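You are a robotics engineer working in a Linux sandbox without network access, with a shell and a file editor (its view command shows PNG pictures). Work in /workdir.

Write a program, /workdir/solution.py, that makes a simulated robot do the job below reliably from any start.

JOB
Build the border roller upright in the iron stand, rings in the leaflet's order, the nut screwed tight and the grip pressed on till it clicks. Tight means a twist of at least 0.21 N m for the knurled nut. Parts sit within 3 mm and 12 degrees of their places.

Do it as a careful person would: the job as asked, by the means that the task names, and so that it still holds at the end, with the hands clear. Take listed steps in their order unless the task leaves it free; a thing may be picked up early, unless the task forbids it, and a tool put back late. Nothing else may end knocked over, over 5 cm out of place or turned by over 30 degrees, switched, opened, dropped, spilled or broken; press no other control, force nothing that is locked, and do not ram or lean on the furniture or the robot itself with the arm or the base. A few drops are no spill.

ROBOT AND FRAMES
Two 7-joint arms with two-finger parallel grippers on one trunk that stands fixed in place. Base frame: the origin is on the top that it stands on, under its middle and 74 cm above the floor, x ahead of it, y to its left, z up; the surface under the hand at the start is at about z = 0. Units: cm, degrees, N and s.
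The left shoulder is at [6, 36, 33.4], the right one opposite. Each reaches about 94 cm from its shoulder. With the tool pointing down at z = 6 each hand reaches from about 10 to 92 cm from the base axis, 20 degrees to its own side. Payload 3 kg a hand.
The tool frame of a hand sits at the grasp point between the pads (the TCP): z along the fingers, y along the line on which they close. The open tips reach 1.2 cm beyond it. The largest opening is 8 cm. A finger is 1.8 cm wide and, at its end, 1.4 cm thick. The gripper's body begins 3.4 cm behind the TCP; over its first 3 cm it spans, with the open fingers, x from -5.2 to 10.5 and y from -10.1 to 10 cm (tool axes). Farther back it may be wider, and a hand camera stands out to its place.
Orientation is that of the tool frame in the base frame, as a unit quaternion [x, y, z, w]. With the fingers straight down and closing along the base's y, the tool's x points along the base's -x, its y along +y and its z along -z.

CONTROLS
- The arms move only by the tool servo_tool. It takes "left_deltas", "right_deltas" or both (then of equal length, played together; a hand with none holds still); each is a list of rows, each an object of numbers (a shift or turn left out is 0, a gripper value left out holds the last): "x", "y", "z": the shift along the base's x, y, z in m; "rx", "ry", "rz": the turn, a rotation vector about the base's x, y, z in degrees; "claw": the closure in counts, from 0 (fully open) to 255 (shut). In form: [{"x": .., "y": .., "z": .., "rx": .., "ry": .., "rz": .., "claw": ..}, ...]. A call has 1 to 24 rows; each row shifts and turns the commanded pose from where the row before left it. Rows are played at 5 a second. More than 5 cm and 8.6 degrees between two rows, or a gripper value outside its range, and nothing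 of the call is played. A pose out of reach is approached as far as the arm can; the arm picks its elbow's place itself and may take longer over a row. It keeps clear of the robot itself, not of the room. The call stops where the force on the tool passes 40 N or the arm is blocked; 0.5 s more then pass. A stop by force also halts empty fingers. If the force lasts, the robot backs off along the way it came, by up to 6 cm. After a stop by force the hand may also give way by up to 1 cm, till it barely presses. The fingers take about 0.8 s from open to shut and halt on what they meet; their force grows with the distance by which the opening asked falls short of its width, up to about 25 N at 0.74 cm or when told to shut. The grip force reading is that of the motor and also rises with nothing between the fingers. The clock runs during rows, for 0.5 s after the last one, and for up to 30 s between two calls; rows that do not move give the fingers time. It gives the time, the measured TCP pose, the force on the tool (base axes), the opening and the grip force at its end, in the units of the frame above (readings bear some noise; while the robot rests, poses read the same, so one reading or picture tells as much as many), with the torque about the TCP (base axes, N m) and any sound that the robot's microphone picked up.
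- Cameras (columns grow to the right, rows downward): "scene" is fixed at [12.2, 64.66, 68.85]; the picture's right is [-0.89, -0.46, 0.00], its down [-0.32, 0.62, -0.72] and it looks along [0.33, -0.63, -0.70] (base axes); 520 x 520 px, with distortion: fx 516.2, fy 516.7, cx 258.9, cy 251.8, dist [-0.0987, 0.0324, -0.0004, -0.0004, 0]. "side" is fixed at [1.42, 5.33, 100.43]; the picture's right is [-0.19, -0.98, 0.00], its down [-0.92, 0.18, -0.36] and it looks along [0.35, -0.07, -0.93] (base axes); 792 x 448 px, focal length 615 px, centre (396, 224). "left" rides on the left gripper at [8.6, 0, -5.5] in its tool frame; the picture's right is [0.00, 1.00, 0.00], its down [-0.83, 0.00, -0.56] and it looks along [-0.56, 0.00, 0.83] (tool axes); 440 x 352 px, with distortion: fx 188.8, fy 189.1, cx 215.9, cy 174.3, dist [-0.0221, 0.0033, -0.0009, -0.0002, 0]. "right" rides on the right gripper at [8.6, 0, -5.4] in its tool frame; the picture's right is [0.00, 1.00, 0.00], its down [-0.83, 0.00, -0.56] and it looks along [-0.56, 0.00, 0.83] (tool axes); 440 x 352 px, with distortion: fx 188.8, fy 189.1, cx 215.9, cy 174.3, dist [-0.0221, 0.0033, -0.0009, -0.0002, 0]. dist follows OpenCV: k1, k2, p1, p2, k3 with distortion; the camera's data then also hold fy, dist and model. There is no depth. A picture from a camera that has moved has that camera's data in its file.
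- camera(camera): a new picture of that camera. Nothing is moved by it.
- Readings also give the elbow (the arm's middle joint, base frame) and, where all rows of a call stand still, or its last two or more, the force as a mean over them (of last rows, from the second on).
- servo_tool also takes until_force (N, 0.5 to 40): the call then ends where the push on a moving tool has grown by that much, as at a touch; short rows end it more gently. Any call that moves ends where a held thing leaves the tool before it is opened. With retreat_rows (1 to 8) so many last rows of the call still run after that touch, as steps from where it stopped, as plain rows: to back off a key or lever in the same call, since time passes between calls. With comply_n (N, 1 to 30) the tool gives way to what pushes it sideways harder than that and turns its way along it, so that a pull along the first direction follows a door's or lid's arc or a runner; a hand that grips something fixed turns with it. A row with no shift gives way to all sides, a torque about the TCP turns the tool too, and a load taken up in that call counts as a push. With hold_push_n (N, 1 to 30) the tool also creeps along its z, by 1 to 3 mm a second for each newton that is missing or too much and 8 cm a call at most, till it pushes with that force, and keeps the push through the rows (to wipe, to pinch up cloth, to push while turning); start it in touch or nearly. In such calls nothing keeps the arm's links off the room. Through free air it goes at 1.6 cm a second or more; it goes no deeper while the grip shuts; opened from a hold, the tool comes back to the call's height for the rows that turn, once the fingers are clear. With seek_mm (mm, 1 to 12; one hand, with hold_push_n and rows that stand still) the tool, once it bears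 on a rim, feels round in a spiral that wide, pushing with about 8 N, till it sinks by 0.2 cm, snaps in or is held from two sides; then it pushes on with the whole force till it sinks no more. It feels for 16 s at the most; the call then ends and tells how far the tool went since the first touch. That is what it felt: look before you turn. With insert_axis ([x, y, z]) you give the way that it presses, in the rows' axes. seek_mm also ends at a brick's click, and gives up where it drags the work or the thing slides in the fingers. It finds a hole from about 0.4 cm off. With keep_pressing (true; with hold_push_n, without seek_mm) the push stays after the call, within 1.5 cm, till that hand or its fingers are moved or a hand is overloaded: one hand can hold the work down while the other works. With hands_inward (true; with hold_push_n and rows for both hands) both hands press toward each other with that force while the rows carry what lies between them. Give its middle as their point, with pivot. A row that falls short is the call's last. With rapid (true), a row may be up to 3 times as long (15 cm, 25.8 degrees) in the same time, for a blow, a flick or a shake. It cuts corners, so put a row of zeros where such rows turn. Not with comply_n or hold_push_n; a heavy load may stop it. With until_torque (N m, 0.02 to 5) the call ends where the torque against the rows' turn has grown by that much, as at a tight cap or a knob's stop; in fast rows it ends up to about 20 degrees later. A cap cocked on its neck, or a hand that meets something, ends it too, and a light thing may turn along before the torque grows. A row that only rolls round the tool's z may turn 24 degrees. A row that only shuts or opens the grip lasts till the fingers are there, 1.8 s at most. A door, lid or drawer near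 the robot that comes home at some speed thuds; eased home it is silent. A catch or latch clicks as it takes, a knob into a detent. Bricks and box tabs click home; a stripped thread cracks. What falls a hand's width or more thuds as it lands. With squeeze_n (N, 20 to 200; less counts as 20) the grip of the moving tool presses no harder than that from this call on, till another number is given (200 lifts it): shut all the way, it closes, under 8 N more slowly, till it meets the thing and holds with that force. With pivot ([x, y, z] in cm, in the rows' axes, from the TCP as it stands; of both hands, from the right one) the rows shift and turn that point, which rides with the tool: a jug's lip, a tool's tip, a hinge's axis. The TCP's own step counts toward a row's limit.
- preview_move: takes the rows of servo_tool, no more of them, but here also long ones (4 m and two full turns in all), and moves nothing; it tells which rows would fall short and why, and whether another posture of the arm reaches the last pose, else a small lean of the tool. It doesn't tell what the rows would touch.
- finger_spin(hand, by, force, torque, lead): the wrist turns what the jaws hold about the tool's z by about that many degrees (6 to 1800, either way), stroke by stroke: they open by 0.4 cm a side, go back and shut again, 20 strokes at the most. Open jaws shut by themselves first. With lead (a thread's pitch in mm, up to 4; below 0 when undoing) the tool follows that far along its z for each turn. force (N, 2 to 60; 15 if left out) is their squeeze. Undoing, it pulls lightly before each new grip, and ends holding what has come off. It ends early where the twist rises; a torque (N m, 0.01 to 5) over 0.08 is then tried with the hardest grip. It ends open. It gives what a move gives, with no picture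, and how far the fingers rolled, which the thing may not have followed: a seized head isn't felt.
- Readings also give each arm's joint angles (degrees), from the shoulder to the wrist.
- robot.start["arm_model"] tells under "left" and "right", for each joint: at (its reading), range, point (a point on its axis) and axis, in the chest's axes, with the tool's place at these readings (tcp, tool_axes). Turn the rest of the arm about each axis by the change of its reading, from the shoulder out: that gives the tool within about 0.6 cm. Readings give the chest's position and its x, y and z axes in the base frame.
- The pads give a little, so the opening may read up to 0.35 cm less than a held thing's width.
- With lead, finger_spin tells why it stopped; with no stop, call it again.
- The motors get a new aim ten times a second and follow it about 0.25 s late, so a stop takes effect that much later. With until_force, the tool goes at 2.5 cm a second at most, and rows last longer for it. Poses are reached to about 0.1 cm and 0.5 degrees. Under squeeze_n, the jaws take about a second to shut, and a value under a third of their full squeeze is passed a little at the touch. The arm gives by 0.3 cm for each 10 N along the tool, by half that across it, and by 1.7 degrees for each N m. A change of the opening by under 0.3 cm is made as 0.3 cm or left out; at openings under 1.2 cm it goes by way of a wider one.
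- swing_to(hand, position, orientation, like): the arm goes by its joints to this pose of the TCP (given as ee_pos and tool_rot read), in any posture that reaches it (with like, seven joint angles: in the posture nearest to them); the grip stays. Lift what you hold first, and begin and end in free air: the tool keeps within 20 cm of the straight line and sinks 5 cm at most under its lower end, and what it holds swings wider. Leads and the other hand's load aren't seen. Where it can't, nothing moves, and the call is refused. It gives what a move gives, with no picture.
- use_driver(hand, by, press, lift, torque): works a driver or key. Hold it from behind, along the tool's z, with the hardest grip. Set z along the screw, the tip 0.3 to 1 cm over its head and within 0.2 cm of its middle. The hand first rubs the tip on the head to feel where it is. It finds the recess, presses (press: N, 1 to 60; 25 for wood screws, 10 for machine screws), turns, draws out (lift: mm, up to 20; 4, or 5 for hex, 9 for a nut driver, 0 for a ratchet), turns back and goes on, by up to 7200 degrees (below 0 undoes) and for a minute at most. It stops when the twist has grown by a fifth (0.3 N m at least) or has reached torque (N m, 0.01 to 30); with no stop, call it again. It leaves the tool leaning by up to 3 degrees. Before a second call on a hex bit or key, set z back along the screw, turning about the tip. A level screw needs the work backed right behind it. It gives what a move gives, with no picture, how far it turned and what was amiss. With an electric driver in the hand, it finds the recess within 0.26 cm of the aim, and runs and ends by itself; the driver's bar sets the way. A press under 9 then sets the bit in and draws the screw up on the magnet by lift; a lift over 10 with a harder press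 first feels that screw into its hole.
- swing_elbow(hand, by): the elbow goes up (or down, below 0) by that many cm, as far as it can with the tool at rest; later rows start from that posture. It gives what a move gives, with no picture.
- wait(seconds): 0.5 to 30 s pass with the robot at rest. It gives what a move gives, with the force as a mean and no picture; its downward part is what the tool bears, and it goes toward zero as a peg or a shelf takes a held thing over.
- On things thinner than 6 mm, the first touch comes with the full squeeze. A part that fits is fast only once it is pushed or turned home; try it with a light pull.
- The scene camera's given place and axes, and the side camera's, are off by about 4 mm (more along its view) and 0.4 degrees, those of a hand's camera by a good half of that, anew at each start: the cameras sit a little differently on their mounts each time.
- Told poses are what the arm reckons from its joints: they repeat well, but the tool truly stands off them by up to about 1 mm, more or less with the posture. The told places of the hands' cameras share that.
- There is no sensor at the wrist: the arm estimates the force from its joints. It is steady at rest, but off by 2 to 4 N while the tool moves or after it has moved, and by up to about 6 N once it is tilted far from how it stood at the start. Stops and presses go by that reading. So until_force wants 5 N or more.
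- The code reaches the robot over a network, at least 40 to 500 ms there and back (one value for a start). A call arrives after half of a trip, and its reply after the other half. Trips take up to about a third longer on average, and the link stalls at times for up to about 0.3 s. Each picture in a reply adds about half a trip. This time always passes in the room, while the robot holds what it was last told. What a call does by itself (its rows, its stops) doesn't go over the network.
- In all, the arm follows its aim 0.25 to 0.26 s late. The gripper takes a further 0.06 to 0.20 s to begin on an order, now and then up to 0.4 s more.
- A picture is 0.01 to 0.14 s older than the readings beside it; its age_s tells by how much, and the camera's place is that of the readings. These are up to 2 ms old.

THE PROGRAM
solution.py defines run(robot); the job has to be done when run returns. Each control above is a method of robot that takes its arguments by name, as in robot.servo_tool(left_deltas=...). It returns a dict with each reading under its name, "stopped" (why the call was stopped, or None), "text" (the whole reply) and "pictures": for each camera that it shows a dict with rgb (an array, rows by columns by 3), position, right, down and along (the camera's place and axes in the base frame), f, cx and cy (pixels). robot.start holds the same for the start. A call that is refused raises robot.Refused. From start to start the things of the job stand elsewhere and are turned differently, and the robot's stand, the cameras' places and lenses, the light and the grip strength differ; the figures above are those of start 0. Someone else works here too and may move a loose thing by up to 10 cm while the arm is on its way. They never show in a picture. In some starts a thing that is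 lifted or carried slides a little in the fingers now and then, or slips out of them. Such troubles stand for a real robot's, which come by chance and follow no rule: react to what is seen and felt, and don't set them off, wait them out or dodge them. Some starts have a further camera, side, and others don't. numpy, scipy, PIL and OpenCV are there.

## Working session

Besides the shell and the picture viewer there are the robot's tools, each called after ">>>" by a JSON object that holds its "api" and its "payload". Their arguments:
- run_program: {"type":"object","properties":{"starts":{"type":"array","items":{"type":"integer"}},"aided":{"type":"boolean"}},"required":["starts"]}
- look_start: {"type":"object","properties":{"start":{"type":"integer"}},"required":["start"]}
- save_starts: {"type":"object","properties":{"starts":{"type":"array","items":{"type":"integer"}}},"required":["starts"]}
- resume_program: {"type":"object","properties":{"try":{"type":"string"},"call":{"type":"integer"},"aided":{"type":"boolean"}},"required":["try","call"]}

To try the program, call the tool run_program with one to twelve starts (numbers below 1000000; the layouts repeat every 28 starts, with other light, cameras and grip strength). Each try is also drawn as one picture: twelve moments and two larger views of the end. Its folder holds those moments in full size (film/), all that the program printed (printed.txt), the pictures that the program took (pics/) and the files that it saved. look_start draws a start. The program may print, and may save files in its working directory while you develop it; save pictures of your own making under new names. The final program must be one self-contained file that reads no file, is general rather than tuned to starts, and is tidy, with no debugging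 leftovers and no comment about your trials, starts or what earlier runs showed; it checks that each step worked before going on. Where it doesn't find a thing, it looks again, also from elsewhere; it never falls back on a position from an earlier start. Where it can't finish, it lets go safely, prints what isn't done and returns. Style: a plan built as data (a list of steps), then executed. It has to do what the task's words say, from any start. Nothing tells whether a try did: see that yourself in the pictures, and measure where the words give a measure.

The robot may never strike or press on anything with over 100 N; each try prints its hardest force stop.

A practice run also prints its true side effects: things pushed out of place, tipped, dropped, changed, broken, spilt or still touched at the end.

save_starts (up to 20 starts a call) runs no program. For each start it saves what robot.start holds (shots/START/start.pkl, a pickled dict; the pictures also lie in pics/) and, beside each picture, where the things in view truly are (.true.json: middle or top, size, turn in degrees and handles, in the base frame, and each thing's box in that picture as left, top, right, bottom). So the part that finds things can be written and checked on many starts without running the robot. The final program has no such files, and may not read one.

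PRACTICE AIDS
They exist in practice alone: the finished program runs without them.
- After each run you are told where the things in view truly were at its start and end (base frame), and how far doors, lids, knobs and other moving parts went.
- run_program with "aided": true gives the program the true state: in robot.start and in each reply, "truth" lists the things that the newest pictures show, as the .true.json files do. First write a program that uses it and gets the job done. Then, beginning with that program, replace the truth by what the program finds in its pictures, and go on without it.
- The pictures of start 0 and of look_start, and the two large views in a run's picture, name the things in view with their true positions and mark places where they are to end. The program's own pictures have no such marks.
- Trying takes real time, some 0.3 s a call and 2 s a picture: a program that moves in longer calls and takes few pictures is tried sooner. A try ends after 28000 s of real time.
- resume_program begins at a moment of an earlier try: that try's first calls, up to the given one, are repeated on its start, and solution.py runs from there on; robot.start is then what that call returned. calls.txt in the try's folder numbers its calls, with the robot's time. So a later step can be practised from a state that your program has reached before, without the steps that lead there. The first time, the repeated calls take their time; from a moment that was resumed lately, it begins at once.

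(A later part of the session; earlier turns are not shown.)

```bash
        return job.tool_for(upright(job.stand.pose.apply(height * Z), job.stand.pose.yaw + yaw))

    def facing_socket(yaw):
        pose = over_socket(yaw, BOSS_TOP + 2.0)
        return pose.shifted(-9 * unit(pose.axis * [1, 1, 0]))

    def foot():
        return job.held_pose().pos[2] - job.stand.pose.pos[2]

    square = heading(job.hold.in_hand.inverse().rot[:, 1])
    yaws = [quarter - square for quarter in range(0, 360, 90)]
    things = [thing for thing in job.obstacles() if thing[3] < BOSS_TOP]
    yaw = yaws[job.easiest(hand, [[facing_socket(yaw), over_socket(yaw, PLATE_TOP), over_socket(yaw, PLATE_TOP).backed(7)]
                                  for yaw in yaws], things=things, load=np.zeros((0, 4)))]
    for _ in range(3):
        view = job.look(hand, facing_socket(yaw))
        job.refit_held(view)
        stand = judge("stand", fit_lying("stand", job.stand.pose, [view]), [view])
        if agreement(SHAPES["stand"], [stand.pose], [view])[0] < 0.4:
            raise Failed("the stand is not where it was seen")
        job.set_stand(stand.pose)
        body.line(hand, over_socket(yaw, BOSS_TOP + 1.5), over_socket(yaw, BOSS_TOP + 0.6))
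        job.refit_held(job.look(hand))
        body.settle(hand, over_socket(yaw, BOSS_TOP + 0.5), 0.04)
        body.feel(hand, over_socket(yaw, PLATE_TOP - 0.2), 0.2)
        if foot() > PLATE_TOP + 0.3:
            body.press_down(hand, 8, 3, seek_mm=4)
        if foot() < PLATE_TOP + 0.3 and job.still_held():
            break
        body.line(hand, body.pose(hand).shifted(Z * (BOSS_TOP + 2 - foot())), step=1.0)
    else:
        raise Failed("the spindle doesn't go into the stand")
    standing = job.held_pose()
    job.release()
    job.unbuilt.remove("spindle")
    job.tower = upright([*standing.pos[:2], BOARD_TOP + PLATE_TOP], job.stand.pose.yaw)
    body.line(hand, body.pose(hand).backed(7))


def check_spindle(job):
    job.refit_tower(job.side_view(job.hand, COLLAR_TOP))


def facing_stud(job, pose, angle=26.0):
    """The pose, shifted so that the hand's camera sees the stud's tip past whatever the fingers hold."""
    return Pose(job.tower.apply(SPINDLE_LENGTH * Z) - pose.rot @ (CAMERA_PLACE + 13.5 * turn(-Y * angle) @ Z), pose.rot)


def put_on_stud(job, depth):
    """Lines the held part up with the stud and lowers it, to that height over the spindle's foot if it goes so far."""
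    body, hand, kind = job.body, job.hold.hand, job.hold.part.kind
    angle = 20.0 if kind == "grip" else 26.0

    def on_axis(yaw, height):
        return job.tool_for(upright(job.tower.apply(height * Z), job.tower.yaw + yaw))

    def height():
        return job.held_pose().pos[2] - job.tower.pos[2]

    yaws = list(range(0, 360, 90 if kind == "ring" else 20))
    things = [thing for thing in job.obstacles() if thing[3] < BOSS_TOP + 1] + job.tower_cylinders(job.layers)[2:] * (kind == "grip")
    for attempt in range(3):
        yaw = yaws[job.easiest(hand, [[facing_stud(job, on_axis(yaw, 0), angle), on_axis(yaw, SPINDLE_LENGTH + 2), on_axis(yaw, depth)]
                                      for yaw in yaws], things=things, load=np.zeros((0, 4)))]
        view = job.look(hand, facing_stud(job, on_axis(yaw, 0), angle))
        job.refit_held(view)
        job.refit_tower(view)
        body.line(hand, body.pose(hand).shifted(Z * max(SPINDLE_LENGTH + 1.5 - height(), 0)),
                  on_axis(yaw, SPINDLE_LENGTH + 1.5), on_axis(yaw, SPINDLE_LENGTH + 0.6), step=2.0)
        job.refit_held(job.look(hand))
        body.settle(hand, on_axis(yaw, SPINDLE_LENGTH + 0.5), 0.04)
        body.feel(hand, on_axis(yaw, depth), 0.2)
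        if attempt and height() > SPINDLE_LENGTH - 0.6:
            body.press_down(hand, 6, 3, seek_mm=3)
        if not job.still_held() or height() < SPINDLE_LENGTH - 0.6:
            return
        body.line(hand, body.pose(hand).shifted(2.5 * Z), step=1.0)
    raise Failed(f"the {title(job.hold.part.name)} doesn't go onto the stud")


def leave_on_spindle(job):
    """Lets go of the threaded part and takes the fingers away."""
    body, hand, name = job.body, job.hold.hand, job.hold.part.name
    job.layers.append((name, job.held_pose().pos[2] - job.tower.pos[2]))
    job.unbuilt.remove(name)
    job.release()
    pose = body.pose(hand)
    body.line(hand, pose.backed(6) if name == "grip" else pose.shifted(Z * (job.tower.pos[2] + SPINDLE_LENGTH + 3.5 - pose.pos[2])))


def measure_top_part(job):
    """Measures and notes the height of the part that went on last; gives how far it is above its seat."""
    name, seat = job.layers[-1][0], job.stack_top(job.layers[:-1])
    for hand in (job.hand, OTHER[job.hand]):
        view = job.side_view(hand, seat)
        job.hand = hand
        height, score = height_on_spindle(name, job.tower, seat, view)
        if score > 0.4:
            job.layers[-1] = name, seat if height < seat + 0.25 else height
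            return height - seat
    job.unbuilt.append(job.layers.pop()[0])
    raise Failed(f"the {title(name)} is not on the spindle")


def thread(job, place):
    """Puts the part for that place in the stack on the spindle, and sees that it slides down to its seat."""
    name = stack_order(job)[place]
    if len(job.layers) == place:
        fetch(job, name)
        put_on_stud(job, max(job.stack_top() + 0.15, SHAFT_END - 0.2 if kind_of(name) == "ring" else 16.6))
        leave_on_spindle(job)
    for _ in range(3):
        if measure_top_part(job) < (1.6 if name == "nut" else 0.25):
            return
        if name != "nut":
            reseat(job)
    raise Failed(f"the {title(name)} doesn't slide down the spindle")


def stack_order(job):
    return ["flange", *[name for colour in job.order for name in (colour, "spacer")][:-1], "flange", "nut", "grip"]


def reach_down_axis(job, height, opening):
    """Brings the fingers straight down over the stud till the tool is at that height over the spindle's foot."""
    body, hand = job.body, job.hand
    body.set_opening(hand, opening)
    rots = [tool_rotation(yaw) for yaw in range(-90, 91, 15)]
    top = max(SPINDLE_LENGTH, job.layers[-1][1] + SHAPES[kind_of(job.layers[-1][0])][-1].high)
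    rot = rots[job.easiest(hand, [[Pose(job.tower.apply((top + 4) * Z), rot)] for rot in rots])]
    job.refit_tower(job.look(hand, facing_stud(job, Pose(Z, rot)).shifted((top - SPINDLE_LENGTH) * Z)))
    body.line(hand, Pose(job.tower.apply((top + 2.2) * Z), rot))
    body.settle(hand, Pose(job.tower.apply((top + 2.0) * Z), rot), 0.04)
    return body.feel(hand, Pose(job.tower.apply(height * Z), rot))


def reseat(job):
    """Lifts a disc that is caught at the top of the shaft, and threads it again."""
    body, hand, (name, height) = job.body, job.hand, job.layers[-1]
    kind = kind_of(name)
    reach_down_axis(job, max(height + FINGER_REACH + TIP_GAP, SPINDLE_LENGTH - PALM_DEPTH + 0.3), OPENINGS[kind])
    pose = job.tower.backed(-height)
    body.set_opening(hand, 0.0)
    job.take(Hold(hand, Part(kind, name, pose), body.pose(hand).inverse() @ pose))
    job.unbuilt.append(job.layers.pop()[0])
    if job.still_held():
        body.feel(hand, body.pose(hand).shifted(Z * (SPINDLE_LENGTH + 1.5 - height)))
        put_on_stud(job, max(job.stack_top() + 0.15, SHAFT_END - 0.2))
    leave_on_spindle(job)


def tighten_nut(job):
    """Spins the nut down till the twist rises well over the 0.21 N m asked for, twice running."""
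    body, hand = job.body, job.hand
    lowest = NUT_SEAT + FINGER_REACH + 0.25
    reach_down_axis(job, job.layers[-1][1] + FINGER_REACH + 0.3, OPENINGS["nut"])
    body.set_opening(hand, 0.0)
    if abs(body.opening(hand) - WIDTHS["nut"]) < 0.4:
        body.feel(hand, body.pose(hand).shifted(-0.2 * Z), 0.1, 5.0)
        tight = 0
        for _ in range(10):
            reply = body.call("finger_spin", hand=hand, by=200 if tight else 720, force=25, torque=0.35 if tight else 0.3, lead=1.25)
            tight = tight + 1 if reply["stopped"] else 0
            if tight == 2:
                break
            pose = body.pose(hand)
            body.settle(hand, Pose(job.tower.apply(Z * max(pose.pos[2] - job.tower.pos[2], lowest)), align(pose.axis, -Z) @ pose.rot), 0.1)
    body.set_opening(hand, OPENINGS["nut"])
    body.line(hand, body.pose(hand).shifted(5 * Z))
    if measure_top_part(job) > 0.25 or tight < 2:
        raise Failed("the nut is not tight on the flange")


def mount_grip(job):
    body = job.body
    if job.layers[-1][0] != "grip":
        fetch(job, "grip")
        body.sounds.clear()
        put_on_stud(job, GRIP_SEAT - 0.3)
        press_till_click(job, (9, 13, 17))
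        leave_on_spindle(job)
    if measure_top_part(job) > 1.0:
        raise Failed("the grip is not on the stud")


def press_till_click(job, forces):
    for force in (*forces, None):
        job.clicked = any(word in sound for sound in job.body.sounds for word in ("snap", "click"))
        if job.clicked or force is None:
            return
        job.body.press_down(job.hand, force)


def press_grip_home(job):
    """Presses on the grip's top with shut fingers, unless it has clicked already."""
    if not job.clicked:
        reach_down_axis(job, GRIP_SEAT + GRIP_LENGTH + FINGER_REACH - 0.3, 0.0)
        press_till_click(job, (12, 18, 24, 30, 30))
        job.body.line(job.hand, job.body.pose(job.hand).shifted(4 * Z))
    if not job.clicked:
        raise Failed("the grip did not click")


def withdraw(job):
    for hand in (job.hand, OTHER[job.hand]):
        job.body.park(hand)


# ---------------------------------------------------------------- the plan

@dataclass(frozen=True)
class Step:
    """action(job, *arguments) does the step and checks it, or raises Failed."""
    aim: str
    action: object
    arguments: tuple = ()
    attempts: int = 5


def build_plan():
    discs = ["the lower flange"] + [f"{kind} {number}" for number in range(1, 6) for kind in ("ring", "spacer")][:-1] + ["the upper flange"]
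    return [Step("clear the view", clear_the_view),
            Step("find the stand, the board and the leaflet", find_workplace, attempts=2),
            Step("calibrate the hands' cameras", calibrate_cameras),
            Step("read the leaflet", read_leaflet, attempts=2),
            Step("find the parts", find_all_parts),
            Step("make room round the stand", make_room),
            Step("set the spindle in the stand", erect_spindle),
            Step("see that the spindle stands", check_spindle),
            *[Step(f"thread {disc}", thread, (place,)) for place, disc in enumerate(discs)],
            Step("set the nut on the stud", thread, (len(discs),)),
            Step("screw the nut tight", tighten_nut, attempts=3),
            Step("set the grip on the stud", mount_grip),
            Step("press the grip on till it clicks", press_grip_home, attempts=2),
            Step("take the hands clear", withdraw)]


def empty_hands(job):
    if job.hold and job.still_held():
        lay_down(job)
    if job.hold:
        job.release()


def carry_out(job, step):
    """Tries the step; before each further attempt the hands are emptied and everything is looked for anew."""
    for attempt in range(step.attempts):
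        try:
            if attempt:
                empty_hands(job)
                job.overview = []
                if job.stand:
                    job.find_parts()
            step.action(job, *step.arguments)
            return True
        except Failed as failure:
            print(f"Trying to {step.aim}: {failure}.")
    return False


def run(robot):
    job, plan = Job(robot), build_plan()
    for number, step in enumerate(plan):
        if not carry_out(job, step):
            for action in (empty_hands, withdraw):
                with suppress(Failed):
                    action(job)
            print("Not done:", "; ".join(step.aim for step in plan[number:]))
            return
    print("The border roller is built.")
E
python3 - <<'E'
p='/workdir/src/10_base.py'; s=open(p).read()
s=s.replace("from dataclasses import","from collections import Counter\nfrom contextlib import suppress\nfrom dataclasses import",1)
open(p,'w').write(s)
E
cat > src/dev_rec.py <<'E'


import pickle as _pickle, time as _time, sys as _sys, traceback as _tb
np.set_printoptions(precision=2,suppress=True,linewidth=200)
_J=[None]
_NAME={'blue':'bar ring','red':'dot ring','green':'leaf ring','yellow':'diamond ring','purple':'cross ring','flange':'metal flange','spacer':'wooden spacer','nut':'knurled nut','grip':'wooden grip','spindle':'roller spindle','stand':'iron stand'}
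def _plain(o):
    if isinstance(o,Pose): return ('Pose',o.pos,o.rot)
    if isinstance(o,Part): return ('Part',o.kind,o.name,_plain(o.pose),o.score)
    if isinstance(o,Hold): return ('Hold',o.hand,_plain(o.part),_plain(o.in_hand))
    if isinstance(o,dict): return {k:_plain(v) for k,v in o.items()}
    if isinstance(o,list): return [_plain(v) for v in o]
    return o
def _snap():
    j=_J[0]
    return _plain({**{k:v for k,v in vars(j).items() if k not in('body','overview')},'leaflet':j.body.room.leaflet}) if j else None
def _where():
    f=_sys._getframe(2); out=[]
    while f and f.f_code.co_name not in('carry_out','_run'):
        if not f.f_code.co_name.startswith(('_','<')) and f.f_code.co_name not in('call','look','looks','g','w'): out.append(f.f_code.co_name)
        f=f.f_back
    return '/'.join(out[::-1])
class _Rec:
    def __init__(s,robot):
        s._r=robot; s.start=robot.start; s.Refused=robot.Refused; s.log=[]; s.state=dict(robot.start); s.n=0; s.calls=[]
    def __getattr__(s,name):
        f=getattr(s._r,name)
        def g(**k):
            r=f(**k); s.n+=1; s.state.update(r); tag=_where()
            s.calls.append((s.n,name,k,{a:b for a,b in r.items() if a not in('pictures',)},tag))
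            if name=='camera': s.log.append({**s.state,'cam':k['camera'],'tag':tag,'call':s.n,'job':_snap()})
            heard=[l for l in r['text'].split('\n') if l.startswith('heard')]
            if heard or r.get('stopped'): _note('   [%d]'%s.n,tag,heard,(r.get('stopped') or '')[:130].replace('the force on the tool changed by as much as was asked; the commanded pose now lies on the row','touch')[:110],r.get(_J[0].hand+'_force'))
            return r
        return g
_notes=[]
def _note(*a): _notes.append(' '.join(str(x) for x in a))
def _true(job,name,near):
    c=[t for t in job.body.state.get('truth') or [] if t['name']==_NAME[name]]
    return min(c,key=lambda t:np.linalg.norm(np.array(t['centre'])-near)) if c else None
def _wrap(owner,name,after):
    f=owner[name] if isinstance(owner,dict) else getattr(owner,name)
    def w(*a,**k):
        r=f(*a,**k)
        try: after(r,*a)
        except Exception as e: _note('hook',name,repr(e))
        return r
    if isinstance(owner,dict): owner[name]=w
    else: setattr(owner,name,w)
def _err(job,name,p):
    t=_true(job,name,p); return '' if t is None else 'err %s yaw %s tilt %s'%(p-t['centre'],t['yaw'],t['tilt'])
_wrap(Job,'__init__',lambda r,j,*a:_J.__setitem__(0,j))
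_wrap(Job,'refit_loose',lambda r,j,p,v:_note('  loose',p.name,p.middle,'tilt %.0f'%p.pose.tilt,_err(j,p.name,p.middle)))
_wrap(Job,'refit_held',lambda r,j,v:_note('  held',j.hold.in_hand.pos,j.hold.in_hand.axis,'tilt %.1f yaw %.0f'%(j.held_pose().tilt,j.held_pose().yaw),_err(j,j.hold.part.name,j.held_pose().apply(Z*j.hold.part.shape[-1].high/2))))
_wrap(Job,'refit_tower',lambda r,j,*a:_note('  tower',j.tower.pos,_err(j,'spindle',j.tower.apply(10.5*Z))))
_wrap(Job,'find_parts',lambda r,j,*a:_note('  parts',len(j.loose),'of',len(j.unbuilt),[(p.name,round(float(p.score),2)) for p in j.loose],'stand',j.stand.pose.pos))
_wrap(globals(),'fit_held',lambda r,*a:_note('  fit_held score %.2f'%r[1]))
_wrap(globals(),'fit_tower',lambda r,*a:_note('  fit_tower score %.2f tilt %.1f'%(r[1],r[0].tilt)))
_wrap(globals(),'judge',lambda r,*a:_note('  judge %s %.2f'%(r.name,r.score)) if _sys._getframe(2).f_code.co_name in('refit_loose','refit_stand','erect_spindle') else None)
_wrap(globals(),'best_grasp',lambda r,j,p,t:_note('  grasp',p.name,p.middle,'merit %.1f room %.1f'%r[:2],*r[2:]))
_wrap(globals(),'height_on_spindle',lambda r,n,s,low,v:_note('  seat',n,'%.2f score %.2f'%(r[0]-low,r[1]),_err(_J[0],n,s.apply(Z*(r[0]+SHAPES[kind_of(n)][-1].high/2)))))
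_wrap(globals(),'put_on_stud',lambda r,j,d:_note('  lowered to %.2f of %.2f'%(j.held_pose().pos[2]-j.tower.pos[2],d),j.body.state[j.hand+'_force']))
_wrap(globals(),'read_order',lambda r,*a:_note('  order',r))
_carry=carry_out
def carry_out(job,step):
    _note('STEP',step.aim,'call',job.body.robot.n,'clock %.0f cpu %.0f real %.0f'%(job.body.state['clock'],_time.process_time()-_T[0],_time.time()-_T[1])); return _carry(job,step)
_print=print
def print(*a): _note('PRINT',*a); _print('[%d]'%_J[0].body.robot.n,*a)
_run=run; _T=[0,0]
def run(robot):
    rec=_Rec(robot); _T[:]=_time.process_time(),_time.time()
    try: _run(rec)
    except Exception: _note(_tb.format_exc()); raise
    finally:
        _pickle.dump(rec.log,open('log.pkl','wb')); _pickle.dump(rec.calls,open('calls.pkl','wb')); _pickle.dump(robot.start,open('start.pkl','wb'))
        open('notes.txt','w').write('\n'.join(_notes)+'\n')
        _print('calls %d pictures %d clock %.0f cpu %.0f real %.0f'%(rec.n,len(rec.log),rec.state['clock'],_time.process_time()-_T[0],_time.time()-_T[1]))
E
cat > build.sh <<'E'
#!/bin/bash
cd /workdir
if [ "$1" = final ]; then cat src/[0-9]*.py > solution.py; else cat src/[0-9]*.py src/dev_rec.py > solution.py; fi
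python3 -c "import ast;ast.parse(open('solution.py').read())" && wc -l solution.py
E
chmod +x build.sh; ./build.sh; python3 -m pyflakes solution.py 2>&1 | head; grep -n "finger_spin" -A0 e*.py | head; grep -h "finger_spin" runs/01[0-4]*/calls.txt | head -5
```

```text
1713 solution.py
python3.13: No module named pyflakes
e5.py:13:        r=b.call('finger_spin',hand=h,by=720,force=15,torque=.3,lead=1.5); print(short(r),tru(b,*N)); pic(b,h,'spin')
--
e7.py:8:        r=b.call('finger_spin',hand=h,by=200,force=25,torque=tq,lead=1.25); print(tq,r['clock'],r['right_ee_pos'][2],r['fingers rolled'],r['strokes'],tru(b,*N))
330 513.5 s finger_spin
332 565.1 s finger_spin
334 616.8 s finger_spin
336 678.0 s finger_spin
330 513.5 s finger_spin
```

>>> {"api": "run_program", "payload": {"starts": [0], "aided": true}}

```text
start 0: the program ran to its end; ended at 1813 s after 740 calls; force stops 0; side effects: none; picture: runs/021_start0/film.png
truly, at the start (base frame, cm): iron stand middle [37.0, -2.0, 2.5], turned -90.0 degrees; roller spindle middle [47.5, 23.0, 2.2], turned -97.0 degrees; metal flange middle [37.2, 16.1, 1.0], turned -170.0 degrees; bar ring middle [46.9, -6.4, 1.2], turned 97.0 degrees; wooden spacer middle [24.2, 30.6, 1.0], turned -148.0 degrees; dot ring middle [17.6, 12.8, 0.6], turned 71.0 degrees; wooden spacer middle [50.3, 5.4, 1.0], turned -49.0 degrees; leaf ring middle [21.4, -11.9, 1.1], turned 56.0 degrees; wooden spacer middle [36.5, -32.7, 1.0], turned -91.0 degrees; diamond ring middle [33.4, 28.5, 1.2], turned -77.0 degrees; wooden spacer middle [37.4, -23.9, 1.0], turned 81.0 degrees; cross ring middle [46.3, -36.3, 1.2], turned 79.0 degrees; metal flange middle [28.9, -32.2, 1.0], turned -122.0 degrees; knurled nut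 middle [37.0, -18.4, 1.1], turned -1.0 degrees; wooden grip middle [35.1, -40.6, 1.9], turned 129.0 degrees; border roller leaflet middle [64.2, -2.0, 13.3], turned -90.0 degrees
truly, at the end (base frame, cm): iron stand middle [37.0, -2.0, 2.5], turned -91.0 degrees; roller spindle middle [37.0, -2.0, 12.1], turned 89.0 degrees; metal flange middle [37.0, -1.9, 9.6], turned -168.0 degrees; bar ring middle [37.0, -1.9, 10.6], turned 90.0 degrees; wooden spacer middle [37.0, -2.0, 15.6], turned -149.0 degrees; dot ring middle [37.0, -2.0, 12.6], turned 90.0 degrees; wooden spacer middle [37.0, -1.9, 11.6], turned -68.0 degrees; leaf ring middle [37.0, -2.0, 14.6], turned 179.0 degrees; wooden spacer middle [37.0, -1.9, 17.6], turned -92.0 degrees; diamond ring middle [37.0, -1.9, 16.6], turned -91.0 degrees; wooden spacer middle [37.0, -1.9, 13.6], turned 75.0 degrees; cross ring middle [37.0, -2.0, 18.6], turned 88.0 degrees; metal flange middle [37.0, -2.0, 19.6], turned -123.0 degrees; knurled nut middle [37.0, -2.0, 20.5], turned -41.0 degrees; wooden grip middle [36.0, -23.1, 1.9], turned -48.0 degrees; address label middle [28.5, -61.5, 7.5], turned -90.0 degrees
[44] The leaflet's order of rings: blue, red, green, yellow, purple
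[124] Trying to thread spacer 1: the spacer is no longer where it was seen.
[412] Trying to screw the nut tight: the nut is not tight on the flange.
[493] Trying to set the grip on the stud: the grip doesn't go onto the stud.
[554] Trying to set the grip on the stud: the grip doesn't go onto the stud.
[616] Trying to set the grip on the stud: the grip doesn't go onto the stud.
[678] Trying to set the grip on the stud: the grip doesn't go onto the stud.
[734] Trying to set the grip on the stud: the grip doesn't go onto the stud.
[740] Not done: set the grip on the stud; press the grip on till it clicks; take the hands clear
calls 740 pictures 169 clock 1812 cpu 71 real 2947
```

```bash
cd /workdir; ls -l --time-style=full-iso runs/020_*/printed.txt runs/020_*/solution.py| awk '{print $7,$9}'; grep STEP runs/021_start0/notes.txt; sed -n 1,120p runs/021_start0/notes.txt | cut -c1-230
```

```text
02:19:25.646916155 runs/020_start30/printed.txt
02:17:57.978893899 runs/020_start30/solution.py
02:19:28.827420804 runs/020_start37/printed.txt
02:17:48.594042465 runs/020_start37/solution.py
02:19:31.467631338 runs/020_start45/printed.txt
02:17:56.837695319 runs/020_start45/solution.py
02:19:20.003422475 runs/020_start48/printed.txt
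02:17:48.889798886 runs/020_start48/solution.py
02:19:17.923201115 runs/020_start52/printed.txt
02:17:49.159286617 runs/020_start52/solution.py
02:19:19.058476767 runs/020_start55/printed.txt
02:17:48.209148341 runs/020_start55/solution.py
STEP clear the view call 0 clock 0 cpu 0 real 0
STEP find the stand, the board and the leaflet call 6 clock 11 cpu 0 real 6
STEP calibrate the hands' cameras call 21 clock 32 cpu 6 real 25
STEP read the leaflet call 42 clock 73 cpu 8 real 53
STEP find the parts call 44 clock 76 cpu 8 real 55
STEP make room round the stand call 44 clock 76 cpu 16 real 63
STEP set the spindle in the stand call 44 clock 76 cpu 17 real 64
STEP see that the spindle stands call 65 clock 129 cpu 18 real 115
STEP thread the lower flange call 69 clock 140 cpu 18 real 122
STEP thread ring 1 call 94 clock 183 cpu 20 real 167
STEP thread spacer 1 call 119 clock 227 cpu 21 real 207
STEP thread ring 2 call 163 clock 296 cpu 29 real 276
STEP thread spacer 2 call 185 clock 338 cpu 30 real 311
STEP thread ring 3 call 208 clock 380 cpu 32 real 346
STEP thread spacer 3 call 233 clock 424 cpu 33 real 384
STEP thread ring 4 call 256 clock 463 cpu 35 real 421
STEP thread spacer 4 call 281 clock 508 cpu 36 real 465
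STEP thread ring 5 call 308 clock 553 cpu 38 real 510
STEP thread the upper flange call 331 clock 592 cpu 39 real 555
STEP set the nut on the stud call 354 clock 635 cpu 40 real 598
STEP screw the nut tight call 377 clock 671 cpu 41 real 636
STEP set the grip on the stud call 452 clock 1206 cpu 46 real 1934
STEP clear the view call 0 clock 0 cpu 0 real 0
STEP find the stand, the board and the leaflet call 6 clock 11 cpu 0 real 6
STEP calibrate the hands' cameras call 21 clock 32 cpu 6 real 25
STEP read the leaflet call 42 clock 73 cpu 8 real 53
  order (['blue', 'red', 'green', 'yellow', 'purple'], np.float64(1.030604377216255))
PRINT The leaflet's order of rings: blue, red, green, yellow, purple
STEP find the parts call 44 clock 76 cpu 8 real 55
  judge stand 0.77
  parts 14 of 14 [('flange', 0.85), ('flange', 0.84), ('red', 0.88), ('spacer', 0.8), ('nut', 0.78), ('spacer', 0.8), ('spacer', 0.79), ('blue', 0.85), ('grip', 0.66), ('green', 0.83), ('spacer', 0.77), ('purple', 0.83), ('yellow'
STEP make room round the stand call 44 clock 76 cpu 16 real 63
  grasp nut [ 37.24 -18.53   1.1 ] merit 1.9 room 2.5 right (45, 0)
  grasp spacer [50.6   5.33  1.  ] merit 1.5 room 2.3 left (-15, 0)
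  grasp blue [46.93 -6.4   1.47] merit 0.7 room 1.5 right (15, 0)
STEP set the spindle in the stand call 44 clock 76 cpu 17 real 64
  grasp spindle [47.76 22.99  2.49] merit 1.4 room 4.1 right (180, 0)
  judge spindle 0.73
  loose spindle [47.48 23.07  2.24] tilt 89 err [-0.02  0.07  0.04] yaw -97.0 tilt 90
  judge spindle 0.70
  loose spindle [47.48 23.08  2.2 ] tilt 89 err [-0.02  0.08  0.  ] yaw -97.0 tilt 90
  fit_held score 0.79
  held [-8.91  0.02  0.19] [ 1.   -0.01 -0.01] tilt 0.9 yaw 93 err [-0.09 -0.05 -0.03] yaw 90.0 tilt 1
  judge stand 0.00
  fit_held score 0.77
  held [-8.97  0.02  0.18] [ 1.   -0.01 -0.01] tilt 0.2 yaw 94 err [-0.03 -0.07 -0.05] yaw 90.0 tilt 1
STEP see that the spindle stands call 65 clock 129 cpu 18 real 115
  fit_tower score 0.66 tilt 0.2
  tower [36.92 -2.09  1.6 ] err [-0.08 -0.09 -0.  ] yaw 90.0 tilt 0
STEP thread the lower flange call 69 clock 140 cpu 18 real 122
  grasp flange [37.38 16.11  1.23] merit 1.9 room 5.4 left (-30, 0)
  grasp flange [ 29.   -32.16   1.  ] merit 1.6 room 3.6 left (-30, 0)
  grasp flange [37.38 16.11  1.23] merit 1.9 room 5.4 left (-30, 0)
  judge flange 0.77
  loose flange [37.29 16.15  1.  ] tilt 0 err [0.09 0.05 0.  ] yaw -170.0 tilt 0
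  judge flange 0.70
  loose flange [37.33 16.11  1.  ] tilt 0 err [0.13 0.01 0.  ] yaw -170.0 tilt 0
  fit_held score 0.69
  held [0.02 0.05 1.13] [ 0.02 -0.   -1.  ] tilt 1.3 yaw 0 err [ 0.05 -0.01  0.21] yaw -169.0 tilt 0
  fit_tower score 0.57 tilt 0.2
  tower [37.11 -2.02  1.6 ] err [ 0.11 -0.02 -0.  ] yaw 90.0 tilt 0
  fit_held score 0.67
  held [0.09 0.07 1.1 ] [ 0.01 -0.   -1.  ] tilt 0.4 yaw 1 err [0.01 0.04 0.24] yaw -169.0 tilt 1
  lowered to 16.52 of 16.60 [1.1, 0.2, 2.2]
   [90] thread/leave_on_spindle/release/set_opening ['heard: thud']  [0.8, 0.1, 1.2]
  seat flange 0.08 score 0.72 err [ 0.11 -0.12  0.08] yaw -167.0 tilt 0
STEP thread ring 1 call 94 clock 183 cpu 20 real 167
  grasp blue [46.93 -6.4   1.47] merit 1.5 room 2.3 right (15, 0)
  judge blue 0.84
  loose blue [46.59 -6.38  1.58] tilt 1 err [-0.31  0.02  0.38] yaw 97.0 tilt 0
  judge blue 0.84
  loose blue [46.62 -6.38  1.2 ] tilt 0 err [-0.28  0.02 -0.  ] yaw 97.0 tilt 0
  fit_held score 0.86
  held [-0.11  0.08  1.26] [ 0.01 -0.   -1.  ] tilt 0.7 yaw 91 err [-0.16  0.06  0.03] yaw 91.0 tilt 0
  fit_tower score 0.68 tilt 0.2
  tower [36.89 -1.97  1.6 ] err [-0.11  0.03 -0.  ] yaw 90.0 tilt 0
  fit_held score 0.86
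  held [-0.13  0.07  1.3 ] [ 0.01  0.   -1.  ] tilt 0.4 yaw 90 err [-0.15  0.06  0.05] yaw 91.0 tilt 1
   [114] thread/put_on_stud/feel/play [] stopped in row 20 (right hand): touch's li [-0.5, -1.4, 1.6]
  lowered to 17.71 of 17.70 [-0.5, -1.4, 1.6]
  seat blue 0.05 score 0.84 err [-0.11  0.03  0.05] yaw 90.0 tilt 0
STEP thread spacer 1 call 119 clock 227 cpu 21 real 207
  grasp spacer [ 36.43 -32.64   1.07] merit 0.2 room 2.6 left (-30, -18)
  grasp spacer [ 37.57 -23.82   1.  ] merit 1.9 room 2.8 right (45, 0)
  grasp spacer [50.6   5.33  1.  ] merit 1.5 room 2.3 left (-15, 0)
  grasp spacer [24.36 30.62  1.  ] merit 1.1 room 2.9 right (30, 18)
  grasp spacer [ 37.57 -23.82   1.  ] merit 1.9 room 2.8 right (45, 0)
  judge spacer 0.82
  loose spacer [ 37.32 -23.89   1.  ] tilt 0 err [-0.08  0.01  0.  ] yaw 81.0 tilt 0
  judge spacer 0.06
PRINT Trying to thread spacer 1: the spacer is no longer where it was seen.
  judge stand 0.74
  parts 11 of 11 [('flange', 0.84), ('red', 0.88), ('spacer', 0.82), ('spacer', 0.81), ('spacer', 0.81), ('nut', 0.78), ('grip', 0.66), ('green', 0.84), ('spacer', 0.77), ('purple', 0.82), ('yellow', 0.8)] stand [37.18 -2.    0.6 
  grasp spacer [ 36.45 -32.64   1.03] merit 0.0 room 2.6 left (-30, -18)
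  grasp spacer [ 28.19 -24.75   1.  ] merit 1.6 room 4.4 left (-30, 0)
  grasp spacer [50.22  5.47  1.  ] merit 1.7 room 2.6 left (-15, 0)
  grasp spacer [24.35 30.61  1.  ] merit 1.1 room 2.6 left (-45, 35)
  grasp spacer [50.22  5.47  1.  ] merit 1.7 room 2.6 left (-15, 0)
  judge spacer 0.80
  loose spacer [50.42  5.38  1.  ] tilt 0 err [ 0.12 -0.02  0.  ] yaw -49.0 tilt 0
  judge spacer 0.76
  loose spacer [50.42  5.38  1.  ] tilt 0 err [ 0.12 -0.02 -0.  ] yaw -49.0 tilt 0
  fit_held score 0.76
  held [0.02 0.07 1.19] [ 0.02 -0.   -1.  ] tilt 1.4 yaw -20 err [ 0.06 -0.07  0.14] yaw -69.0 tilt 0
  fit_tower score 0.66 tilt 0.1
  tower [37.1  -1.99  1.6 ] err [ 0.1   0.01 -0.  ] yaw 90.0 tilt 0
  fit_held score 0.73
  held [0.08 0.07 1.13] [ 0.01 -0.01 -1.  ] tilt 0.5 yaw -20 err [0.09 0.03 0.22] yaw -69.0 tilt 1
  lowered to 16.50 of 16.60 [1.0, -0.4, 3.0]
  seat spacer 0.20 score 0.68 err [0.1  0.01 0.2 ] yaw -68.0 tilt 0
STEP thread ring 2 call 163 clock 296 cpu 29 real 276
  grasp red [17.73 12.75  0.6 ] merit 1.8 room 4.4 right (30, 0)
  judge red 0.84
  loose red [17.36 12.73  0.6 ] tilt 0 err [-0.24 -0.07  0.  ] yaw 71.0 tilt 0
  judge red 0.81
  loose red [17.4  12.77  0.6 ] tilt 0 err [-0.2  -0.03  0.  ] yaw 71.0 tilt 0
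  fit_held score 0.78
  held [-0.19  0.09  1.29] [ 0.01  0.   -1.  ] tilt 0.8 yaw 89 err [-0.1   0.1   0.06] yaw 89.0 tilt 0
  fit_tower score 0.68 tilt 0.1
  tower [36.93 -2.    1.6 ] err [-0.07 -0.   -0.  ] yaw 90.0 tilt 0
  fit_held score 0.80
  held [-0.26  0.11  1.31] [ 0.02 -0.   -1.  ] tilt 0.1 yaw 90 err [-0.1   0.15  0.02] yaw 89.0 tilt 1
  lowered to 17.78 of 17.70 [-0.2, -1.5, 2.1]
  seat red -0.01 score 0.78 err [-0.07 -0.   -0.01] yaw 91.0 tilt 0
STEP thread spacer 2 call 185 clock 338 cpu 30 real 311
  grasp spacer [ 36.45 -32.64   1.03] merit 0.0 room 2.6 left (-30, -18)
  grasp spacer [ 28.19 -24.75   1.  ] merit 1.6 room 4.4 left (-30, 0)
  grasp spacer [24.35 30.61  1.  ] merit 1.1 room 2.6 left (-45, 35)
  grasp spacer [ 28.19 -24.75   1.  ] merit 1.6 room 4.4 left (-30, 0)
  judge spacer 0.74
  loose spacer [ 28.19 -24.76   1.  ] tilt 0 err [ 0.09  0.04 -0.  ] yaw 76.0 tilt 0
  judge spacer 0.69
  loose spacer [ 28.16 -24.77   1.  ] tilt 0 err [0.06 0.03 0.  ] yaw 76.0 tilt 0
  fit_held score 0.76
  held [0.02 0.04 1.2 ] [ 0.02  0.   -1.  ] tilt 1.2 yaw -0 err [ 0.15 -0.01  0.15] yaw 76.0 tilt 0
  fit_tower score 0.68 tilt 0.1
  tower [37.12 -2.02  1.6 ] err [ 0.12 -0.02 -0.  ] yaw 90.0 tilt 0
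  fit_held score 0.70
  held [0.06 0.06 1.17] [ 0.02  0.   -1.  ] tilt 0.3 yaw -0 err [0.13 0.   0.19] yaw 76.0 tilt 1
  lowered to 16.50 of 16.60 [0.0, -0.2, 0.8]
  seat spacer 0.07 score 0.71 err [ 0.12 -0.12  0.07] yaw 76.0 tilt 0
STEP thread ring 3 call 208 clock 380 cpu 32 real 346
```

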